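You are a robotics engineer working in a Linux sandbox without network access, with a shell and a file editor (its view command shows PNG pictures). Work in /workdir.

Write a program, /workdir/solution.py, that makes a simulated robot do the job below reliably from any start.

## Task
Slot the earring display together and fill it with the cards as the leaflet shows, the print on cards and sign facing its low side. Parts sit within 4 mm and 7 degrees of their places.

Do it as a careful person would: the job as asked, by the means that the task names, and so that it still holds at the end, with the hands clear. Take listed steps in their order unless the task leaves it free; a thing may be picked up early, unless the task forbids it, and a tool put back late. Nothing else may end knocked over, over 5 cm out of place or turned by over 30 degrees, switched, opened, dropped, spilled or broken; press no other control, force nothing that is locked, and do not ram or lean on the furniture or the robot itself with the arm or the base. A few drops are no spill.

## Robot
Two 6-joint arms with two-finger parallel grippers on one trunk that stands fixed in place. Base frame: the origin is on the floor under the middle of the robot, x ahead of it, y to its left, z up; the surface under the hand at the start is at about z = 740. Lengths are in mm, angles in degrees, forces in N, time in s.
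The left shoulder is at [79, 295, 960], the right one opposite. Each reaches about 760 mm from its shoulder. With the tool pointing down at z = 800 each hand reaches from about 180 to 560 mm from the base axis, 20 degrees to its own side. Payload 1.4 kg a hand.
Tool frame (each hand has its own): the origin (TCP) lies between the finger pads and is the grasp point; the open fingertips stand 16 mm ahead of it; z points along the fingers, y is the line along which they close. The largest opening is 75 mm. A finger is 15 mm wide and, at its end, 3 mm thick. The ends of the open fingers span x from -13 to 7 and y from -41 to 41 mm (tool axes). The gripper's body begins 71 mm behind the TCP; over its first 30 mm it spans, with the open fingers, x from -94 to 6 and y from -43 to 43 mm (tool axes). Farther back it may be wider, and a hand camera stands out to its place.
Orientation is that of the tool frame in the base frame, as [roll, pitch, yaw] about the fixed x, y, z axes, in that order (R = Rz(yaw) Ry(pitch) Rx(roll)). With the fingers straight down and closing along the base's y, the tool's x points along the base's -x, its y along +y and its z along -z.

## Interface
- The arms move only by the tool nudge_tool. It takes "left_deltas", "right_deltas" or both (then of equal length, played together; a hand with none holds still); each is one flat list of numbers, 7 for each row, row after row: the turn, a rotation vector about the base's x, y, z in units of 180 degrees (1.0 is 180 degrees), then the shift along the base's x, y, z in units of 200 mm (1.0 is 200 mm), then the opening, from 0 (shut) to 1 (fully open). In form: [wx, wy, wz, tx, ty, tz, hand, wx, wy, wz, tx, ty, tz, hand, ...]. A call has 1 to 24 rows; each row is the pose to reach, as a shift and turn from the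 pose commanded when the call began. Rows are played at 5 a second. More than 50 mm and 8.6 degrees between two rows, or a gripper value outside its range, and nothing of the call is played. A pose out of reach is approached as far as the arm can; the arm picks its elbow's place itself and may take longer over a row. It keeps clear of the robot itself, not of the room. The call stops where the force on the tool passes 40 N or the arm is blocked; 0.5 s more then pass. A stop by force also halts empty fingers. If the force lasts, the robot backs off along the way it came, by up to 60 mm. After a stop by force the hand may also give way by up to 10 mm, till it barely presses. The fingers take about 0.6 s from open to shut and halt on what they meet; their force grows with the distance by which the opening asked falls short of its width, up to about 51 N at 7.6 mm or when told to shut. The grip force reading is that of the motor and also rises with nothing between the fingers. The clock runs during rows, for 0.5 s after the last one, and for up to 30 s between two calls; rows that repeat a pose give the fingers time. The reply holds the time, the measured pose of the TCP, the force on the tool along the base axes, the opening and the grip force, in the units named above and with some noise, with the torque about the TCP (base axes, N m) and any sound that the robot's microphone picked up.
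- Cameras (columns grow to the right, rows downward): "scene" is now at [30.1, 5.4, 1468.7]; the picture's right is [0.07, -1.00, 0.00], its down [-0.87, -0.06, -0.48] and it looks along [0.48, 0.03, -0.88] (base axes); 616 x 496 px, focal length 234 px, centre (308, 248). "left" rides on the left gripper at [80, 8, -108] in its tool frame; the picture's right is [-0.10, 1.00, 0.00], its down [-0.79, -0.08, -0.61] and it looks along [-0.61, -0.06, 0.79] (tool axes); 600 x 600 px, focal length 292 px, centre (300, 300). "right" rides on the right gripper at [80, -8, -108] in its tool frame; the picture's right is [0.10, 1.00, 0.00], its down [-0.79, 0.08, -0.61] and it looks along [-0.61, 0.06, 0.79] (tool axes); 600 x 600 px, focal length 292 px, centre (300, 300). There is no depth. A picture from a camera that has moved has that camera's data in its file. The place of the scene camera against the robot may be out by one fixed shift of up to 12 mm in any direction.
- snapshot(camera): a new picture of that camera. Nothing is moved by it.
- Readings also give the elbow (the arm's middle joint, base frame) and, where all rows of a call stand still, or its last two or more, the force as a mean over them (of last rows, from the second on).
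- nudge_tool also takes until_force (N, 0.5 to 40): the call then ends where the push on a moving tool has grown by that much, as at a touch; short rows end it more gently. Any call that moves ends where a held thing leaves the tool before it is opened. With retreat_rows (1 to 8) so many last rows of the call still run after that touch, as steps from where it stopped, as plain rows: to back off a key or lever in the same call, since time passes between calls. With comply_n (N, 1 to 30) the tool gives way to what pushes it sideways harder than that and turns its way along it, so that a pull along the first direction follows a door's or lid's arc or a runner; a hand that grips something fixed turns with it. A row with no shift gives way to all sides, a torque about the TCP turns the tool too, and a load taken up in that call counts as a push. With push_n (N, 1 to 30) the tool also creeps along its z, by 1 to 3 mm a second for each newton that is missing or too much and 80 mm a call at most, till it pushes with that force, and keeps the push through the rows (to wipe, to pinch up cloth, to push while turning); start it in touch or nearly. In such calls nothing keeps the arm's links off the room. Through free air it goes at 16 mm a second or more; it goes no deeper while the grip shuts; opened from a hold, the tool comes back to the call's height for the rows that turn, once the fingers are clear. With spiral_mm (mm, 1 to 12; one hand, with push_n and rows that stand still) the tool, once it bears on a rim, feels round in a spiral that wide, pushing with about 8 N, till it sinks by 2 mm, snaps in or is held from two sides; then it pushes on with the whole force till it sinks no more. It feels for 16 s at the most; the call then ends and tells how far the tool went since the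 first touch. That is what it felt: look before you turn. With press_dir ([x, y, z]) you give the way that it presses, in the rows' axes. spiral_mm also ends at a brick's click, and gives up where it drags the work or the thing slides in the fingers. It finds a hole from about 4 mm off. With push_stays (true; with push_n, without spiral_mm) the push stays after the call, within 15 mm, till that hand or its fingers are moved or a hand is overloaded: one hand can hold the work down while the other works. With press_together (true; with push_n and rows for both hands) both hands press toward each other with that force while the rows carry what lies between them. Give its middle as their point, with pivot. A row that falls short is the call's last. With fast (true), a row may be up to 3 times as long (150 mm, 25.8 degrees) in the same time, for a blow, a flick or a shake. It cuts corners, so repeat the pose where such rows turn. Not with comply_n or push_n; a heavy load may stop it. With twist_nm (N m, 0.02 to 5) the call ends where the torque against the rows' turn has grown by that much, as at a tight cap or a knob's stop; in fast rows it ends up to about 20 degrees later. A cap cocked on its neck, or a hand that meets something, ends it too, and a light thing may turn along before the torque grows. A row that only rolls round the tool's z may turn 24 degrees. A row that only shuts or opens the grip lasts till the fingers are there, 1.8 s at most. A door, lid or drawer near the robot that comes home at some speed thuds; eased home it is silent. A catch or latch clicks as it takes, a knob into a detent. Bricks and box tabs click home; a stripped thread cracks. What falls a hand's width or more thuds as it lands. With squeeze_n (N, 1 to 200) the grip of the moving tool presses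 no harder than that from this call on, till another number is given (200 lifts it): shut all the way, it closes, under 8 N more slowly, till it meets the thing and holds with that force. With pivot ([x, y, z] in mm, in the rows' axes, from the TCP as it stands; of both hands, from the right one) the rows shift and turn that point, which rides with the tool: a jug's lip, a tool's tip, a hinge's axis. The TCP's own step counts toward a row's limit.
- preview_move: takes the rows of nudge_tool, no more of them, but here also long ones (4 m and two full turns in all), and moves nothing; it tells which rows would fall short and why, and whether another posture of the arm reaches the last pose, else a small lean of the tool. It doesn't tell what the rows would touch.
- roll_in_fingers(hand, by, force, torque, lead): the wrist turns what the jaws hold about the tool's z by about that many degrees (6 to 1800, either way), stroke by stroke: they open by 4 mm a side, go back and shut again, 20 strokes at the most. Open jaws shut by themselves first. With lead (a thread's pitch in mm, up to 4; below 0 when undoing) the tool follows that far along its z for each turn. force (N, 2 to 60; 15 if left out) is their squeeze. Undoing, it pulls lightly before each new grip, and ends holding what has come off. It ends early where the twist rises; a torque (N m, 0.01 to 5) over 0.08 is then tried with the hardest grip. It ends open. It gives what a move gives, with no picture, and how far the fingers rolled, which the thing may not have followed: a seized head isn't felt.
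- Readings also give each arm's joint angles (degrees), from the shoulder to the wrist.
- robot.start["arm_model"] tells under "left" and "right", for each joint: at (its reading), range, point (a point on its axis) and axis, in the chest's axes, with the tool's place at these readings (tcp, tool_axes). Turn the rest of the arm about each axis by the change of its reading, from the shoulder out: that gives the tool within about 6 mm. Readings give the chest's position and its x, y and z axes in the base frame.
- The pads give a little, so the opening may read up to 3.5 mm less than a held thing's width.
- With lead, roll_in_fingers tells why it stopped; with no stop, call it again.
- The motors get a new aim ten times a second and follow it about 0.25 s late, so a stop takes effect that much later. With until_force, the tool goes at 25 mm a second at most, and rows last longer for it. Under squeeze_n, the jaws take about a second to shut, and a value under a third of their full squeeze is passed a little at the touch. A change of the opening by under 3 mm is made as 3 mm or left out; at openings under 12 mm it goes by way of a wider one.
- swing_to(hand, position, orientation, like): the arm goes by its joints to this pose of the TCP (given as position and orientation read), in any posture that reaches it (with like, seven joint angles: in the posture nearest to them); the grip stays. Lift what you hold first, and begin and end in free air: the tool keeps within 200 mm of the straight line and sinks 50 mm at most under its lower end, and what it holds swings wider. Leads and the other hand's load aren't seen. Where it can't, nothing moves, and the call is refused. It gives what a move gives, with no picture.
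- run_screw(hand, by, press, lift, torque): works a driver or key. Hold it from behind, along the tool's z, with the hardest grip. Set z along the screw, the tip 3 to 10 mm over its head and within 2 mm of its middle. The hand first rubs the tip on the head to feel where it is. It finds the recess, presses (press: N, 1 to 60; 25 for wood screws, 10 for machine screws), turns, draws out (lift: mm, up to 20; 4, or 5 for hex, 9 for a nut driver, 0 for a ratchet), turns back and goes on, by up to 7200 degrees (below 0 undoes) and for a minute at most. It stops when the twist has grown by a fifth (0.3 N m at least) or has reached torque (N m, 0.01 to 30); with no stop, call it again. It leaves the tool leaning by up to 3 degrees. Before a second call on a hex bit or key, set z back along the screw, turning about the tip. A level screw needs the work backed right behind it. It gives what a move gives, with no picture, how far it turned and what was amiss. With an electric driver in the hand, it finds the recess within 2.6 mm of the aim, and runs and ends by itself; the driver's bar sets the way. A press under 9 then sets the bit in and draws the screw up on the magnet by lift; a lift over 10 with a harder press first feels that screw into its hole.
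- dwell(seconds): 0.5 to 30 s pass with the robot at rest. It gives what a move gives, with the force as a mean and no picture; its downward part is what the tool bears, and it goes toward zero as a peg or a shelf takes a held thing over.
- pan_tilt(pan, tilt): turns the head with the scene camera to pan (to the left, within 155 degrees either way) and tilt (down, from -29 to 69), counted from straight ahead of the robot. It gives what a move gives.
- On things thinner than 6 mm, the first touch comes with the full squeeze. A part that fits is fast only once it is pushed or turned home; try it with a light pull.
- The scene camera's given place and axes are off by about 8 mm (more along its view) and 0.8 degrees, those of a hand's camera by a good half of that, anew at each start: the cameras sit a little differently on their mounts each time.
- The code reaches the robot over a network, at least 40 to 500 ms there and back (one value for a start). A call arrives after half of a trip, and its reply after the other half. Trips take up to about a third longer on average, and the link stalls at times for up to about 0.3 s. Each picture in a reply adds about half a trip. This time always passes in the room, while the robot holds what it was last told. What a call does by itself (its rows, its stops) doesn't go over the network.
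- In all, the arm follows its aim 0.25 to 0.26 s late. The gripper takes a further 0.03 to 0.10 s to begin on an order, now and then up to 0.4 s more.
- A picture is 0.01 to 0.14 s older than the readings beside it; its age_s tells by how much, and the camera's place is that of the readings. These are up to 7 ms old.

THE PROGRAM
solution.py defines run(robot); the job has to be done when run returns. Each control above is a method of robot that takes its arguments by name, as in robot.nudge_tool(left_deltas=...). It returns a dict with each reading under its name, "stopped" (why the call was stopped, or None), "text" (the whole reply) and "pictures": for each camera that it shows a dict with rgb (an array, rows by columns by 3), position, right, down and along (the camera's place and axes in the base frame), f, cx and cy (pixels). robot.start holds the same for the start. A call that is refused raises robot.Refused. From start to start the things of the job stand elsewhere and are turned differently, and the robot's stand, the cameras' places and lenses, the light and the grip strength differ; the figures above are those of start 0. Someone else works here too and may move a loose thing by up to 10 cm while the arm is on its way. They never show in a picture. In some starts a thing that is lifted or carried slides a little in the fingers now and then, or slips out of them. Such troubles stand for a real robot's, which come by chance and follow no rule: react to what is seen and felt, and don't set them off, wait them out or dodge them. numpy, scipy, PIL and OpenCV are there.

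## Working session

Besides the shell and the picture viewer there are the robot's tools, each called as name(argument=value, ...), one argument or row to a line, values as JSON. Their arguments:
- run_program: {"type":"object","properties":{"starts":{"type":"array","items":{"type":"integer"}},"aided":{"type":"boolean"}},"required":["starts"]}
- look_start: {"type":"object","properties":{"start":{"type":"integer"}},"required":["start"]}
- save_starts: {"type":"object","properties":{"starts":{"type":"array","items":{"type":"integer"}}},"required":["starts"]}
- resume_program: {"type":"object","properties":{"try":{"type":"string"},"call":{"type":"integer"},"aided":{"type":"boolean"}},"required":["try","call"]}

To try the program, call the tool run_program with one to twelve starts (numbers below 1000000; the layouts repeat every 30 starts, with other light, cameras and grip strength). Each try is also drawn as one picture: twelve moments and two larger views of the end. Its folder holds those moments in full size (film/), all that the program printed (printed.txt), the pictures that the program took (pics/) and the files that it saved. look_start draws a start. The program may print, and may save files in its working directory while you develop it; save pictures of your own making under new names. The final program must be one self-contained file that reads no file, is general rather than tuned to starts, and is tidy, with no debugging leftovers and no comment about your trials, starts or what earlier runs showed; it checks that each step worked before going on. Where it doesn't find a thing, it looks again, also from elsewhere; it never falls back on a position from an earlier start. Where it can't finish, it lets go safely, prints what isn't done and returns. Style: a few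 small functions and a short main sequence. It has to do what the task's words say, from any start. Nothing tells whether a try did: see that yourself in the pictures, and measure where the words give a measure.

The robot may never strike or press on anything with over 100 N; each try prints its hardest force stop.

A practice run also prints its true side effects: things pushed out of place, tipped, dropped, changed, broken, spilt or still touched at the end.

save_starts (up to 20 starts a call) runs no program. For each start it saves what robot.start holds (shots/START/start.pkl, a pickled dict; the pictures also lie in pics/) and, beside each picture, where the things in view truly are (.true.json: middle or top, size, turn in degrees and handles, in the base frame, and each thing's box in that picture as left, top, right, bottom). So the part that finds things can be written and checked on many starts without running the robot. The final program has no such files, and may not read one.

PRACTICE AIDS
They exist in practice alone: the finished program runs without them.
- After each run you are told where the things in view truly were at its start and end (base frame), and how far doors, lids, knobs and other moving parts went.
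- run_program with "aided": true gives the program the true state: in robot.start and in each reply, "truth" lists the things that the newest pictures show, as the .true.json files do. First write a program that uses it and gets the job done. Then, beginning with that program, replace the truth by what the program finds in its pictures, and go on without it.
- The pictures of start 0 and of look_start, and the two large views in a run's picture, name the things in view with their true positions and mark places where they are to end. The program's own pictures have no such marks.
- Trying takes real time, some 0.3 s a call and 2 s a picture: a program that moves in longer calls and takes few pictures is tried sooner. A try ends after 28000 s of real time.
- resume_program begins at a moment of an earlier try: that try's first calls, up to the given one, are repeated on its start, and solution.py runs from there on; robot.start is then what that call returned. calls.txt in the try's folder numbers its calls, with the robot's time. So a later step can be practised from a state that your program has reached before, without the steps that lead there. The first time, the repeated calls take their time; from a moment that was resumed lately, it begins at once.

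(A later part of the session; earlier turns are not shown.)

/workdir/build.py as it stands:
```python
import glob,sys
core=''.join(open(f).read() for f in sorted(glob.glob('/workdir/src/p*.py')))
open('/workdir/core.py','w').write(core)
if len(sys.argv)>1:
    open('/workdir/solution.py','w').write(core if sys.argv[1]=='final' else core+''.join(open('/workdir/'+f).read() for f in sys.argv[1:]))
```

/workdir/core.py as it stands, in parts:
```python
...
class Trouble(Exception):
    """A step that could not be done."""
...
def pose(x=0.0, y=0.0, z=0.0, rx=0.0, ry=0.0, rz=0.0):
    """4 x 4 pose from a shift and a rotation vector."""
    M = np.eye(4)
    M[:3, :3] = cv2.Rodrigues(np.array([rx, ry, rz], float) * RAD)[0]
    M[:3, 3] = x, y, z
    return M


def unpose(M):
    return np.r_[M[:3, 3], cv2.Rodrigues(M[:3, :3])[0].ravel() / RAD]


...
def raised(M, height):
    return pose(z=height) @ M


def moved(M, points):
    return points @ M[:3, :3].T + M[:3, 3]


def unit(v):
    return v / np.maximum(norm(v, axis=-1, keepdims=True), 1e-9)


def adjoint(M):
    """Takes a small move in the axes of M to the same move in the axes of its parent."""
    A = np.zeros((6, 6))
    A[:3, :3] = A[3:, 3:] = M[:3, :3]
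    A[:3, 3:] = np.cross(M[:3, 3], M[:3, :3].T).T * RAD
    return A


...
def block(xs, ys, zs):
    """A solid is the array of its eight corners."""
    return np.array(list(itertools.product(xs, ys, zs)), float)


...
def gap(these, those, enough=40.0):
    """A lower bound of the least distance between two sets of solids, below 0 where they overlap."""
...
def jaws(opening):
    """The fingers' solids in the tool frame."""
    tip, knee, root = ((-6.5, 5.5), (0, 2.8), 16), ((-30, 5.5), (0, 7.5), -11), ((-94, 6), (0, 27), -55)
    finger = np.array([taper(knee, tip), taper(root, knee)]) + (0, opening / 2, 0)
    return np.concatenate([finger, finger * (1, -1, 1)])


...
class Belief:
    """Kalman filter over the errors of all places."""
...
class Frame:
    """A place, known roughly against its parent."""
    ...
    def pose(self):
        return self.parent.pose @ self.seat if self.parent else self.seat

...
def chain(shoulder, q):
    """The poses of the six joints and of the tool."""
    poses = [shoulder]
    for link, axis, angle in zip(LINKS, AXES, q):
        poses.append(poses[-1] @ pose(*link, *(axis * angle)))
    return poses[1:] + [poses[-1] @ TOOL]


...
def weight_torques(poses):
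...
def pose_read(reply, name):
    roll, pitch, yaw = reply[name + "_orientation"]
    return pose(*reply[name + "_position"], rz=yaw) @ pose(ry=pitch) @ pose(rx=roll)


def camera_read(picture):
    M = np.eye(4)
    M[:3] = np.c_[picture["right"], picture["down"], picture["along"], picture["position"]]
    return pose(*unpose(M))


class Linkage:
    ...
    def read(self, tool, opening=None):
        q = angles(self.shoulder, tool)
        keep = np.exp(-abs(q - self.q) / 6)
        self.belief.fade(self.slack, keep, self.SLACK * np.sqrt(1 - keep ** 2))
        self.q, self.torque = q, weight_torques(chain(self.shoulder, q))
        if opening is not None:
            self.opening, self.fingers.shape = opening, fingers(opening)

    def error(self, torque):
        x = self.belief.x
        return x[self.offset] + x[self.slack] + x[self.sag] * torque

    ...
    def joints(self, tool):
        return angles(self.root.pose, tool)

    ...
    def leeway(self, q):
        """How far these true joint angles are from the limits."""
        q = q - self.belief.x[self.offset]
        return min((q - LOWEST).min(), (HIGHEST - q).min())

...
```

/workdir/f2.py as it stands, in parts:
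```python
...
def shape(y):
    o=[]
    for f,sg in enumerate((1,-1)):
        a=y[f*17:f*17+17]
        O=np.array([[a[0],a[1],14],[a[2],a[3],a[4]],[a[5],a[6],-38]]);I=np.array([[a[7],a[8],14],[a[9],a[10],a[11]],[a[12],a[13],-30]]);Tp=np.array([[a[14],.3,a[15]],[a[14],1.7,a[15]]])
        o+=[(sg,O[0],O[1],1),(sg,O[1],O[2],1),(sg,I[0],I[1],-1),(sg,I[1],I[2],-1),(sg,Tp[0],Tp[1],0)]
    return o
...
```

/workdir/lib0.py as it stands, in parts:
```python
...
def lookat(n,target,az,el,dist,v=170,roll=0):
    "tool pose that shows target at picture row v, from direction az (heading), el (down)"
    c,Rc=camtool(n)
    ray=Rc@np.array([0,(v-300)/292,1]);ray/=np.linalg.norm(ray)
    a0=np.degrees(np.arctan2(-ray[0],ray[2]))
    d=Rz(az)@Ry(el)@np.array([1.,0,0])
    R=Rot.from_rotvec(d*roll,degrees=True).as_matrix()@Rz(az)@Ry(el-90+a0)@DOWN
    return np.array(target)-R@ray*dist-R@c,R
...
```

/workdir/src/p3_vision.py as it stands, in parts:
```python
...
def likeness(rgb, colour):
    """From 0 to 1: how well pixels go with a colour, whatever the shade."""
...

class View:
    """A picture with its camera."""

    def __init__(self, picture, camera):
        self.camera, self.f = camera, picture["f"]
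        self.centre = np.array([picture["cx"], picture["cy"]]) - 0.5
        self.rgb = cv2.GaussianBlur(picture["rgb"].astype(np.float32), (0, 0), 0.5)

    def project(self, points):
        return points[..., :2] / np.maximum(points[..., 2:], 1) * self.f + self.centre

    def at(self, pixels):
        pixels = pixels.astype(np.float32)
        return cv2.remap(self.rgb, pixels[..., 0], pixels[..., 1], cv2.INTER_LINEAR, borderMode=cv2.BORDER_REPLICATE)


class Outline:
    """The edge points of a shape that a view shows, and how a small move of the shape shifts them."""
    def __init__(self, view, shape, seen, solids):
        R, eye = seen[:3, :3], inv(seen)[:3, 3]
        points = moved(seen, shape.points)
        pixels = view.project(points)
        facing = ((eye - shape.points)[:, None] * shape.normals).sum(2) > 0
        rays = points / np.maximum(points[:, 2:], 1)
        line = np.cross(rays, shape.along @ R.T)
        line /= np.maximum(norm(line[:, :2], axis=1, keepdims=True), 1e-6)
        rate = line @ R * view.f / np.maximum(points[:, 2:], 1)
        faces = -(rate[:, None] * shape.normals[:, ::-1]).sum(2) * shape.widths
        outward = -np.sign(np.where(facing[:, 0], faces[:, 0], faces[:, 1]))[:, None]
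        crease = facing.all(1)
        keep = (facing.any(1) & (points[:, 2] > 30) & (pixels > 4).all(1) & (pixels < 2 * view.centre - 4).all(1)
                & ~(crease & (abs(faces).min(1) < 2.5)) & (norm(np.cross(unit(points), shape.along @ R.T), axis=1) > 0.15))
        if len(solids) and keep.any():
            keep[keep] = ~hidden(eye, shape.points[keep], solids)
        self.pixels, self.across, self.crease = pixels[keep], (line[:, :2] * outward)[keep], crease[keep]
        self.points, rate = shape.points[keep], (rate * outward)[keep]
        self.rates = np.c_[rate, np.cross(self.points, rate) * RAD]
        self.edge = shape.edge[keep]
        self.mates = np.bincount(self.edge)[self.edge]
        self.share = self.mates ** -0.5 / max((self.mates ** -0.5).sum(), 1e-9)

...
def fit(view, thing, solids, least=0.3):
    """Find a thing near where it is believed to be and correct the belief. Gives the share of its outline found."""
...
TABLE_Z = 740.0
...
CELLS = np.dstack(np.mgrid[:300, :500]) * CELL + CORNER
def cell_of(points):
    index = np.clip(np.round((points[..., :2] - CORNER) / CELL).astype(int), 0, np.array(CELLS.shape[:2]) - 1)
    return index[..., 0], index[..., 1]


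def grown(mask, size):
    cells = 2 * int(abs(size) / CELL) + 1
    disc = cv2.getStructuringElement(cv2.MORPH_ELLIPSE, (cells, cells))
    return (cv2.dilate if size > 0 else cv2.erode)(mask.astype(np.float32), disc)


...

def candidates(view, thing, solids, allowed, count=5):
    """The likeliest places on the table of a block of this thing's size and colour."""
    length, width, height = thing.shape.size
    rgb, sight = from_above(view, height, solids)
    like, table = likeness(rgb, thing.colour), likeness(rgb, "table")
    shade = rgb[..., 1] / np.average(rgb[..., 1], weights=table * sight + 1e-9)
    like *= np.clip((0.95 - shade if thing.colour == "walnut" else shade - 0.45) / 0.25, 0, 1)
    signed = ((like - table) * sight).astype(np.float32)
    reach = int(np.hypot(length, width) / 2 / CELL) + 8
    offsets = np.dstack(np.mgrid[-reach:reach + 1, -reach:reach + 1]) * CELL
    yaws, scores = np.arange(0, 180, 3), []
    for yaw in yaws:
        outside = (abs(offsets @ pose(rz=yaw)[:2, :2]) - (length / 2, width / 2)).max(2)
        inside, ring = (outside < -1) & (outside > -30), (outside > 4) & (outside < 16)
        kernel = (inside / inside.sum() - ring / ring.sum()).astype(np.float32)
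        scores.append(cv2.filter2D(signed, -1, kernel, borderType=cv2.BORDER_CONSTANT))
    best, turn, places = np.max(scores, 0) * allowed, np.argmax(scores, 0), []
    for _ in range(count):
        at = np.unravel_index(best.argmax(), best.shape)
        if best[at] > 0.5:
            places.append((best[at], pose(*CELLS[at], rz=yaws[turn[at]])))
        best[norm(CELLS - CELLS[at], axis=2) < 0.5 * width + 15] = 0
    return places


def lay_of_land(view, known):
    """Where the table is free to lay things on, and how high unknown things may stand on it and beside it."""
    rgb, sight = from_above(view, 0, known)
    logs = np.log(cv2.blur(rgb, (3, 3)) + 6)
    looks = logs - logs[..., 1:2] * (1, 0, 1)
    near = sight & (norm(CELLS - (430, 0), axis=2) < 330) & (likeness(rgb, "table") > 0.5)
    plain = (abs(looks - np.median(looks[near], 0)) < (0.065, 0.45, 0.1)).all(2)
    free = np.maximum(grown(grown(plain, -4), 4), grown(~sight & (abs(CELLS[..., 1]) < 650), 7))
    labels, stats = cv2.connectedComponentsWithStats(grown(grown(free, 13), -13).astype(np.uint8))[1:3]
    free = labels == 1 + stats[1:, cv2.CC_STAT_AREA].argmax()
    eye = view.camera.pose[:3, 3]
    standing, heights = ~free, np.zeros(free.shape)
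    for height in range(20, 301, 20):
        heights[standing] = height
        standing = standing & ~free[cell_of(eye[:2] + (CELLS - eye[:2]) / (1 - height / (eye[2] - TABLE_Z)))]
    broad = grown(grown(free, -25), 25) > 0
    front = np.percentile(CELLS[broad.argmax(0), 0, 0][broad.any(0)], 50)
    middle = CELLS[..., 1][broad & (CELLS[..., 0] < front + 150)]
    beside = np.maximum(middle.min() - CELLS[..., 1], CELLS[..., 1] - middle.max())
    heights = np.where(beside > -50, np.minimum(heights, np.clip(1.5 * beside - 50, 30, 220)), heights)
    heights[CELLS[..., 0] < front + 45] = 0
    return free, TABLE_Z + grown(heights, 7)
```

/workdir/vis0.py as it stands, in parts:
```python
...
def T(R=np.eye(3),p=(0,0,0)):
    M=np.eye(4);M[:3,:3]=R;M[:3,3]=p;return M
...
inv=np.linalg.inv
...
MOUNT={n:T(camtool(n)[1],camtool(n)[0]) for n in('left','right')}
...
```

View /workdir/v/a.png

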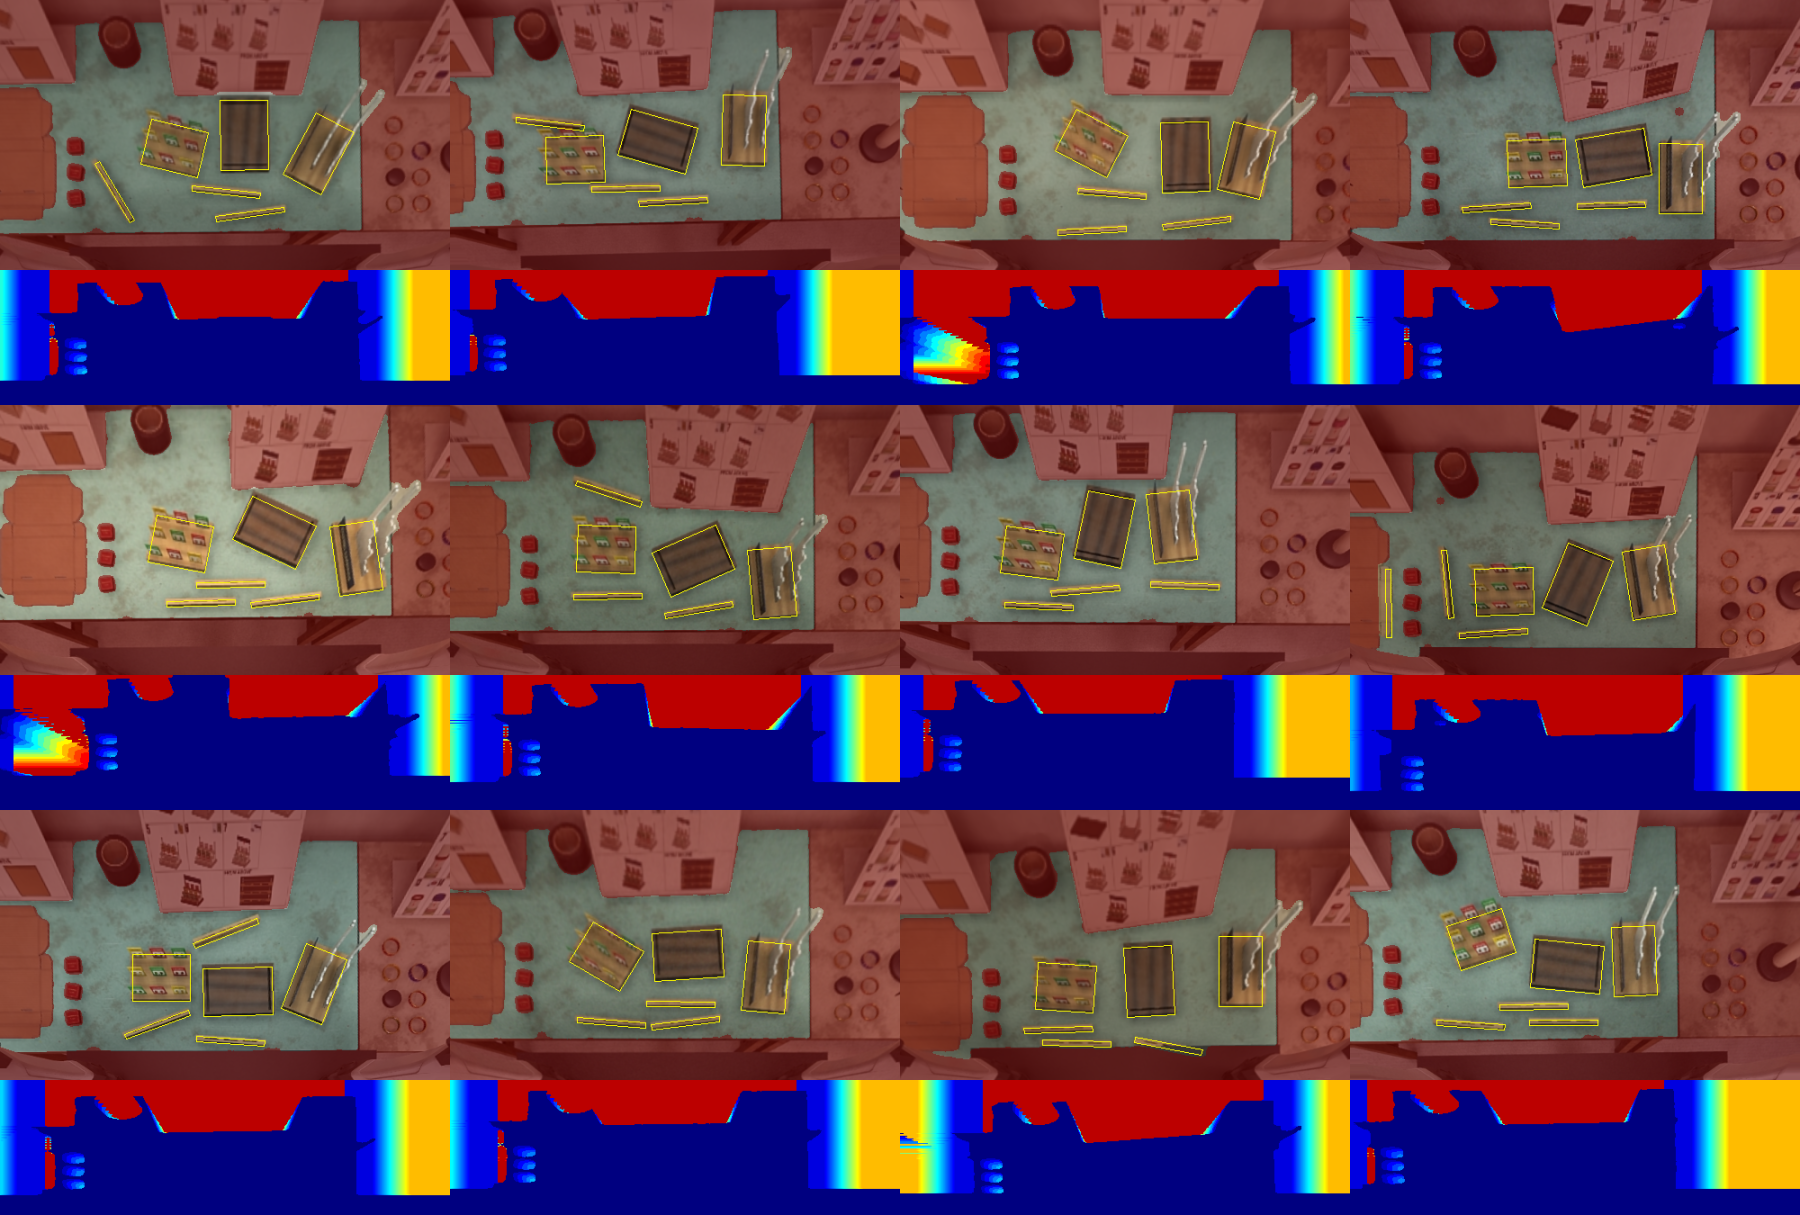

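```bash
cd /workdir && python3 - <<'E'
s=open('src/p3_vision.py').read()
s=s.replace('''def candidates(view, thing, solids, allowed, count=5):''','''def bare(rgb, sight):
    """The cells that show the bare table, and the table's usual brightness."""
    logs = np.log(cv2.blur(rgb, (2, 2)) + 6)
    looks = logs - logs[..., 1:2] * (1, 0, 1)
    weight = sight * likeness(rgb, "table") * (norm(CELLS - (430, 0), axis=2) < 400)
    usual = np.median(looks[weight >= 0.6 * weight.max()], 0)
    return (abs(looks - usual) < (0.07, 0.45, 0.1)).all(2), np.exp(usual[1]) - 6


def candidates(view, thing, solids, allowed, count=5):''')
s=s.replace('''    like, table = likeness(rgb, thing.colour), likeness(rgb, "table")
    shade = rgb[..., 1] / np.average(rgb[..., 1], weights=table * sight + 1e-9)
    like *= np.clip((0.95 - shade if thing.colour == "walnut" else shade - 0.45) / 0.25, 0, 1)
    signed = ((like - table) * sight).astype(np.float32)
''','''    table, brightness = bare(rgb, sight)
    shade = rgb[..., 1] / brightness
    like = likeness(rgb, thing.colour) * np.clip((0.9 - shade if thing.colour == "walnut" else shade - 0.45) / 0.25, 0, 1)
    signed = (np.where(table, -1, like) * sight).astype(np.float32)
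''')
a=s.index('    logs = np.log(cv2.blur(rgb, (3, 3)) + 6)');b=s.index('    labels, stats')
s=s[:a]+'''    free = np.maximum(grown(grown(bare(rgb, sight)[0], -4), 4), grown(~sight & (abs(CELLS[..., 1]) < 650), 7))
'''+s[b:]
open('src/p3_vision.py','w').write(s)
E
cat > src/p4_arm.py <<'E'


# ---------------------------------------------------------------- moving an arm

class Stopped(Trouble):
    """A move that the robot ended early."""


class Arm(Linkage):
    """Moves are given as true joint angles; the aim leads each joint by what its friction holds back."""
    FRICTION = np.array([0.08, 0.6, 0.25, 0.2, 0.15, 0.17])

    def __init__(self, robot, belief, name):
        super().__init__(belief, name, robot.start)
        self.robot, self.held, self.asked = robot, None, 75.0
        self.aim, self.bias = self.q.copy(), np.zeros(6)
        self.rest = np.array([55 * np.sign(self.shoulder[1, 3]), -8, 98, 72, 0, 0])

    @property
    def hand(self):
        """The solids that ride on the tool."""
        solids = jaws(self.opening)
        return np.concatenate([solids, moved(self.held.seat, self.held.shape.solids)]) if self.held else solids

    @property
    def solids(self):
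        return self.body(self.true_q, self.hand)

    def play(self, aims, **options):
        for first in range(0, len(aims), 24):
            start, rows = chain(self.shoulder, self.aim)[-1], []
            for self.aim in aims[first:first + 24]:
                tool = chain(self.shoulder, self.aim)[-1]
                rows += [*unpose(tool @ inv(start))[3:] / 180, *(tool - start)[:3, 3] / 200, self.asked / 75]
            reply = self.robot.nudge_tool(**{self.name + "_deltas": [float(v) for v in rows]}, **options)
            self.read(pose_read(reply, self.name), reply[self.name + "_gripper_width"])
            self.force = np.array(reply[self.name + "_force"])
            if reply["stopped"]:
                self.aim = self.q + self.bias
                raise Stopped(f"the {self.name} arm was stopped: {reply['stopped']}")

    def steps(self, a, b, size):
        """Joint angles from a to b, so close that no part of the hand goes much farther than size between two."""
        count = int(np.ceil(norm((b - a) * (7, 6, 6, 5, 4, 3)) / size + 1e-6))
        return [a + (b - a) * (k + 1) / count for k in range(count)]

    def follow(self, way, pace=32.0, **options):
        """Go through these true joint angles in free air."""
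        aims, last, lead = [], self.aim, self.aim - self.q - self.bias
        before = self.true_q
        for q in way:
            lead = np.clip(lead + 3 * (q - before), -self.FRICTION, self.FRICTION)
            aim = q - self.error(weight_torques(chain(self.shoulder, q))) + self.bias + lead
            aims += self.steps(last, aim, pace)
            last, before = aim, q
        if len(aims) > 2:
            aims.insert(-1, (aims[-2] + 2 * aims[-1]) / 3)
        self.play(aims + [last], **options)
        return self.aim - self.q - self.bias - lead

    def step(self, tool, gain=1.0):
        """One small move towards a tool pose; a joint that stuck gets more the next time."""
        change = self.joints(tool) - self.true_q
        lead = self.aim - self.q - self.bias
        wanted = np.where(change > 0, np.maximum(lead, self.FRICTION), np.minimum(lead, -self.FRICTION))
        lead += (wanted - lead) * np.minimum(abs(change) / 0.15, 1)
        aim = self.q + self.bias + lead + gain * change
        self.play(self.steps(self.aim, aim, 12) + [aim])

    def settle(self, frame, goal, tolerance, tries=5):
        """Bring the tool, or a thing in it, to a pose."""
        seat = np.eye(4) if frame is self else frame.seat
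        for _ in range(tries):
            if (abs(unpose(inv(goal) @ frame.pose)) < tolerance).all():
                return
            self.step(goal @ inv(seat))

    def relax(self):
        """Stop pressing on whatever the hand touches."""
        self.play(self.steps(self.aim, self.q + self.bias, 12))

    def grip(self, opening, **options):
        self.asked = opening
        self.play([self.aim] * 3, **options)
E
cat > src/p5_bench.py <<'E'


# ---------------------------------------------------------------- the work place

PLATE = np.array([block((-75, 160), (-420, 420), (865, 895))])
NOTHING = np.zeros((0, 8, 3))
FREE = 18.0
LYING = np.array([1, 1, 0.02, 0.005, 0.005, 0.4])


class Bench:
    """The robot, the things that it has found, and the ways between them."""

    def __init__(self, robot):
        self.robot, self.belief, self.random = robot, Belief(), np.random.default_rng(0)
        self.table = Frame(self.belief, None, pose(z=TABLE_Z), (0, 0, 2, 0.1, 0.1, 0))
        self.arms = self.left, self.right = [Arm(robot, self.belief, name) for name in ("left", "right")]
        self.head = Frame(self.belief, None, np.eye(4), (7, 7, 11, 0.6, 0.6, 0.6))
        self.things, self.free, self.heights = [], None, np.full(CELLS.shape[:2], TABLE_Z)
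        self.margin = 40.0
        for arm in self.arms:
            fit(View(robot.start["pictures"][arm.name], arm.camera), arm.fingers, NOTHING)

    def other(self, arm):
        return self.right if arm is self.left else self.left

    def solids(self, *without):
        standing = [t.solids for t in self.things if t not in without and t.parent not in self.arms]
        return np.concatenate([PLATE] + standing)

    def clearance(self, arm, without=(), extra=NOTHING, alone=False):
        """A function that tells how far the arm, at some joint angles with some hand, is from everything."""
        fixed, other = np.concatenate([self.solids(*without), extra]), self.other(arm).solids

        def clear(q, hand):
            body = arm.body(q, hand)
            points = np.concatenate([body.reshape(-1, 3), body.mean(1)])
            least = min(gap(body, fixed, 45), (points[:, 2] - self.heights[cell_of(points)]).min())
            return least if alone else min(least, gap(body, other, 70) - 25)
        return clear

    # ---- looking

    def view(self, arm=None):
        """A new picture from a hand or from the head, and the solids that may hide things in it."""
        name = arm.name if arm else "scene"
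        picture = self.robot.snapshot(camera=name)["pictures"][name]
        if arm:
            arm.read(camera_read(picture) @ inv(arm.mount))
        else:
            self.head.local = camera_read(picture)
        return View(picture, arm.camera if arm else self.head)

    def screens(self, camera):
        bodies = [a.solids[:-3] if a.camera is camera else a.solids for a in self.arms]
        return np.concatenate([self.solids()] + bodies)

    def look(self, arm, things, view=None):
        """Fit these things in a new picture, in this order; gives the share of each that was found."""
        view = view or self.view(arm)
        if arm and arm.opening > 25 and not arm.held:
            fit(view, arm.fingers, NOTHING, 0.6)
        return {thing: fit(view, thing, self.screens(view.camera)) for thing in things}

    def haze(self, camera, things, anchors, solids):
        """How unsure things would be against the anchors after a picture from this camera pose."""
        lens = Lens()

        def information(thing):
            seen = inv(camera) @ thing.pose
            own = Outline(lens, thing.shape, seen, moved(inv(thing.pose), solids)).information(0.6)[1]
            back = adjoint(inv(thing.pose) @ things[0].pose)
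            return back.T @ own @ back
        loose = np.linalg.inv(sum(map(information, anchors)) + np.diag([0.3, 0.3, 0.3, 3, 3, 3])) if anchors else np.zeros((6, 6))
        seen = sum(map(information, things))
        return inv(inv(np.eye(6) + seen @ loose) @ seen + 0.1 * np.eye(6)).diagonal()

    def viewpoints(self, arm, middle, count):
        """Random joint angles from which the hand's camera sees a point, clear of everything."""
        clear, hand, found = self.clearance(arm), arm.hand, []
        for turn, slope, far, roll, across, up in self.random.uniform((-180, 15, 170, -30, -28, 14), (180, 75, 380, 30, 28, 36), (3000, 6)):
            sight = pose(*middle, rz=turn) @ pose(ry=90 + slope) @ pose(z=-far, rz=90 + roll)
            q = arm.joints(sight @ pose(rx=-up) @ pose(ry=across) @ inv(arm.camera.seat))
            if arm.leeway(q) > 4 and clear(q, hand) > self.margin + 5:
                found.append(q)
                if len(found) == count:
                    break
        return found

    def watch(self, arm, things, anchors=(), weights=(1, 1, 1, 0.3, 1, 1), elsewhere=False):
        """Take the hand's camera to where it sees things well, unless it does already."""
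        middle = np.mean([t.solids.mean((0, 1)) for t in things], 0)
        solids, now = np.concatenate([self.solids(), self.other(arm).solids]), arm.true_q

        def cost(q):
            screens = np.concatenate([solids, arm.body(q, arm.hand)[:-3]])
            way = norm(q - now)
            haze = np.sqrt(self.haze(arm.tool(q) @ arm.camera.seat, things, anchors, screens) @ weights)
            return haze * (1 + way / 500) * (3 if elsewhere and way < 35 else 1) * (0.7 if way == 0 else 1)
        options = self.viewpoints(arm, middle, 40) + [now] * (not elsewhere)
        for q in sorted(options, key=cost)[:6]:
            way = [] if q is now else self.route(arm, q)
            if way is not None:
                return self.go(arm, way)
        raise Trouble(f"no way to look at the {things[0].name}")

    # ---- moving

    def route(self, arm, goal, alone=False):
        """Joint angles that lead the arm to a goal clear of everything, or None."""
        clear, hand = self.clearance(arm, alone=alone), arm.hand
        ends = [(arm.tool(q), clear(q, hand)) for q in (arm.true_q, goal)]

        def passable(q):
            here = arm.tool(q)[:3, 3]
            need = min(self.margin, *(max(room - 3, min(room - 0.5, 3)) + 0.15 * norm(here - tool[:3, 3]) for tool, room in ends))
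            return clear(q, hand) >= need

        def detour(tool, size):
            inward = unit((arm.shoulder - tool)[:3, 3] * (1, 1, 0)) * self.random.uniform(-0.1, 0.9)
            shift = size * self.random.uniform(0.2, 1) * (inward + self.random.normal((0, 0, 1), 0.15))
            return arm.joints(pose(*shift) @ tool)
        for size in np.linspace(0, 320, 130):
            way = [detour(tool, size + 40) for tool, _ in ends if size and self.random.random() < 0.8]
            if size > 200:
                way.insert(len(way) // 2, detour(arm.tool((arm.true_q + goal) / 2), size))
            if all(arm.leeway(q) > 0 for q in way):
                stops = [arm.true_q] + way + [goal]
                dense = [q for a, b in zip(stops, stops[1:]) for q in arm.steps(a, b, 16)]
                if all(map(passable, dense[2::4] + dense[0::4] + dense[1::2])):
                    return way + [goal]
        return None

    def go(self, arm, way):
        if way:
            arm.bias += 0.5 * arm.follow([q for q in way for _ in range(2)][:-1])

    def travel(self, arm, goal, then=()):
        """Go to a goal; the other arm makes way if it would be too near there or at the joint angles that follow."""
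        other = self.other(arm)
        crowded = any(gap(arm.body(q, arm.hand), other.solids, 70) < 25 + FREE for q in [goal, *then])
        way = None if crowded else self.route(arm, goal)
        if way is None and norm(other.true_q - other.rest) > 10:
            self.go(other, self.route(other, other.rest))
            way = self.route(arm, goal)
        if way is None:
            raise Trouble(f"no free way for the {arm.name} arm")
        self.go(arm, way)

    def way_out(self, arm, clear, tool, hand, rise=0.0):
        """Joint angles from a tool pose, first risen upright, out to free air; and the least room on that way."""
        inward = unit((arm.shoulder - tool)[:3, 3] * (1, 1, 0))
        best = None, -99.0
        for direction in unit(np.array([(0, 0, 1), (0, 0, 1) - tool[:3, 2], 0.45 * inward + (0, 0, 1)])):
            way, least = [], 99.0
            for length in range(0, 150, 8):
                way.append(arm.joints(pose(*direction * length) @ raised(tool, rise)))
                room = clear(way[-1], hand)
                least = min(least, arm.leeway(way[-1]), room + max(4 - length / 4, 0))
                if least <= best[1] or least < 0:
                    break
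                if room > FREE - length / 16 and length >= 16:
                    best = way, least
                    break
            if best[1] > 5:
                break
        return best
E
python3 - <<'E'
s=open('/workdir/src/p3_vision.py').read()
a=s.index('class View:');b=s.index('    def at(self')
s=s[:a]+'''class Lens:
    def __init__(self, f=292.0, cx=300.0, cy=300.0):
        self.f, self.centre = f, np.array([cx, cy]) - 0.5

    def project(self, points):
        return points[..., :2] / np.maximum(points[..., 2:], 1) * self.f + self.centre


class View(Lens):
    """A picture with its camera."""

    def __init__(self, picture, camera):
        super().__init__(picture["f"], picture["cx"], picture["cy"])
        self.camera, self.rgb = camera, cv2.GaussianBlur(picture["rgb"].astype(np.float32), (0, 0), 0.5)

'''+s[b:]
s=s.replace("np.bincount(self.edge)[self.edge]","np.bincount(self.edge, minlength=1)[self.edge]")
open('/workdir/src/p3_vision.py','w').write(s)
E
python3 build.py; python3 t5.py | cut -c1-170; python3 -c "
from core import *
print(chain(pose(60,300,960),np.array([55,-8,98,72,0,0.]))[-1].round(2))
import lib0
p,R=lib0.lookat('left',[400,0,750],20,50,300,170)
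from vis0 import T,MOUNT
print((T(R,p)@MOUNT['left']).round(2))
print((pose(400,0,750,rz=20)@pose(ry=90+50)@pose(z=-300,rz=90)@pose(rx=-24)).round(2))"
```

```text
0 5.7 base[1.75 1.01 0.89] sh[1.41 1.14 0.81] ch[1.33 0.96 0.82] rail[1.76 1.72 1.65] rail[1.76 1.66 1.55] rail[1.76 1.55 1.49]
2 6.1 base[1.87 1.09 0.73] sh[1.37 1.03 0.77] ch[1.23 0.75 0.64] rail[1.76 1.6  1.52] rail[1.61 1.39 1.35] rail[1.32 1.14 1.03]
4 5.7 base[1.94 1.09 0.84] sh[1.14 1.13 0.95] ch[1.36 0.94 0.87] rail[1.8  1.77 1.71] rail[1.8  1.71 1.55] rail[1.8  1.54 1.54]
5 5.7 base[1.73 1.19 0.8 ] sh[1.33 1.04 0.78] ch[1.37 0.89 0.78] rail[1.71 1.65 1.62] rail[1.62 1.61 1.41] rail[1.62 1.41 1.41]
6 5.6 base[1.61 1.14 0.76] sh[1.14 1.03 0.93] ch[1.36 0.86 0.81] rail[1.77 1.76 1.73] rail[1.76 1.73 1.51] rail[1.74 1.49 1.46]
7 5.7 base[1.8  1.16 0.8 ] sh[1.32 1.06 0.86] ch[1.34 1.01 0.97] rail[1.81 1.79 1.57] rail[1.81 1.57 1.55] rail[1.24 1.07 1.06]
12 5.4 base[1.91 1.06 0.87] sh[1.33 1.09 0.99] ch[1.36 0.74] rail[1.72 1.66 1.62] rail[1.69 1.66 1.45] rail[1.71 1.47 1.46]
13 6.2 base[1.87 1.11 0.93] sh[1.32 1.04 1.04] ch[1.42 0.94 0.85] rail[1.69 1.61 1.48] rail[1.62 1.39 1.37] rail[1.09 0.9  0.79]
14 5.6 base[1.87 1.19 0.81] sh[1.5  1.05 0.75] ch[1.38 0.82 0.7 ] rail[1.57 1.54 1.41] rail[1.58 1.47 1.35] rail[1.48 1.28 1.24]
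20 5.5 base[1.88 1.19 1.07] sh[1.33 1.16 0.85] ch[1.47 1.01 0.85] rail[1.86 1.72 1.72] rail[1.72 1.71 1.49] rail[1.73 1.5  1.32]
23 5.6 base[1.83 1.03 0.91] sh[1.14 1.07 0.96] ch[1.46 0.83 0.78] rail[1.82 1.59 1.57] rail[1.44 1.23 1.21] rail[1.1  1.03 0.99]
28 5.5 base[1.54 1.09 0.74] sh[1.39 0.95 0.73] ch[1.3  0.69 0.61] rail[1.78 1.77 1.69] rail[1.77 1.69 1.56] rail[1.76 1.56 1.54]
[[-5.5000e-01 -8.2000e-01  1.8000e-01  2.0951e+02]
 [-7.8000e-01  5.7000e-01  2.5000e-01  5.1353e+02]
 [-3.1000e-01  0.0000e+00 -9.5000e-01  1.0393e+03]
 [ 0.0000e+00  0.0000e+00  0.0000e+00  1.0000e+00]]
[[-2.6000e-01  4.3000e-01  8.6000e-01  2.1652e+02]
 [ 9.7000e-01  7.0000e-02  2.5000e-01 -5.9570e+01]
 [ 5.0000e-02  9.0000e-01 -4.4000e-01  9.7975e+02]
 [ 0.0000e+00  0.0000e+00  0.0000e+00  1.0000e+00]]
[[-3.4000e-01  4.1000e-01  8.4000e-01  2.1879e+02]
 [ 9.4000e-01  1.5000e-01  3.1000e-01 -6.5950e+01]
 [-0.0000e+00  9.0000e-01 -4.4000e-01  9.7981e+02]
 [ 0.0000e+00  0.0000e+00  0.0000e+00  1.0000e+00]]
```

```bash
cd /workdir && ls && wc -l src/*.py && cat build.py
```

```text
a1.py
a2.py
a3.py
a4.py
a5.py
build.py
core.py
dbg.py
e1.py
e2.py
exp1.py
f1.py
f2.py
feas.py
feas2.py
kin.py
lib0.py
lv.py
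mont.py
pics
runs
s1.py
shots
solution.py
src
start0
t1.py
t2.py
t3.py
t4.py
t5.py
tr.py
v
vis0.py
  166 src/p1_geometry.py
  199 src/p2_belief.py
  222 src/p3_vision.py
   84 src/p4_arm.py
  167 src/p5_bench.py
  838 total
import glob,sys
core=''.join(open(f).read() for f in sorted(glob.glob('/workdir/src/p*.py')))
open('/workdir/core.py','w').write(core)
if len(sys.argv)>1:
    open('/workdir/solution.py','w').write(core if sys.argv[1]=='final' else core+''.join(open('/workdir/'+f).read() for f in sys.argv[1:]))
```

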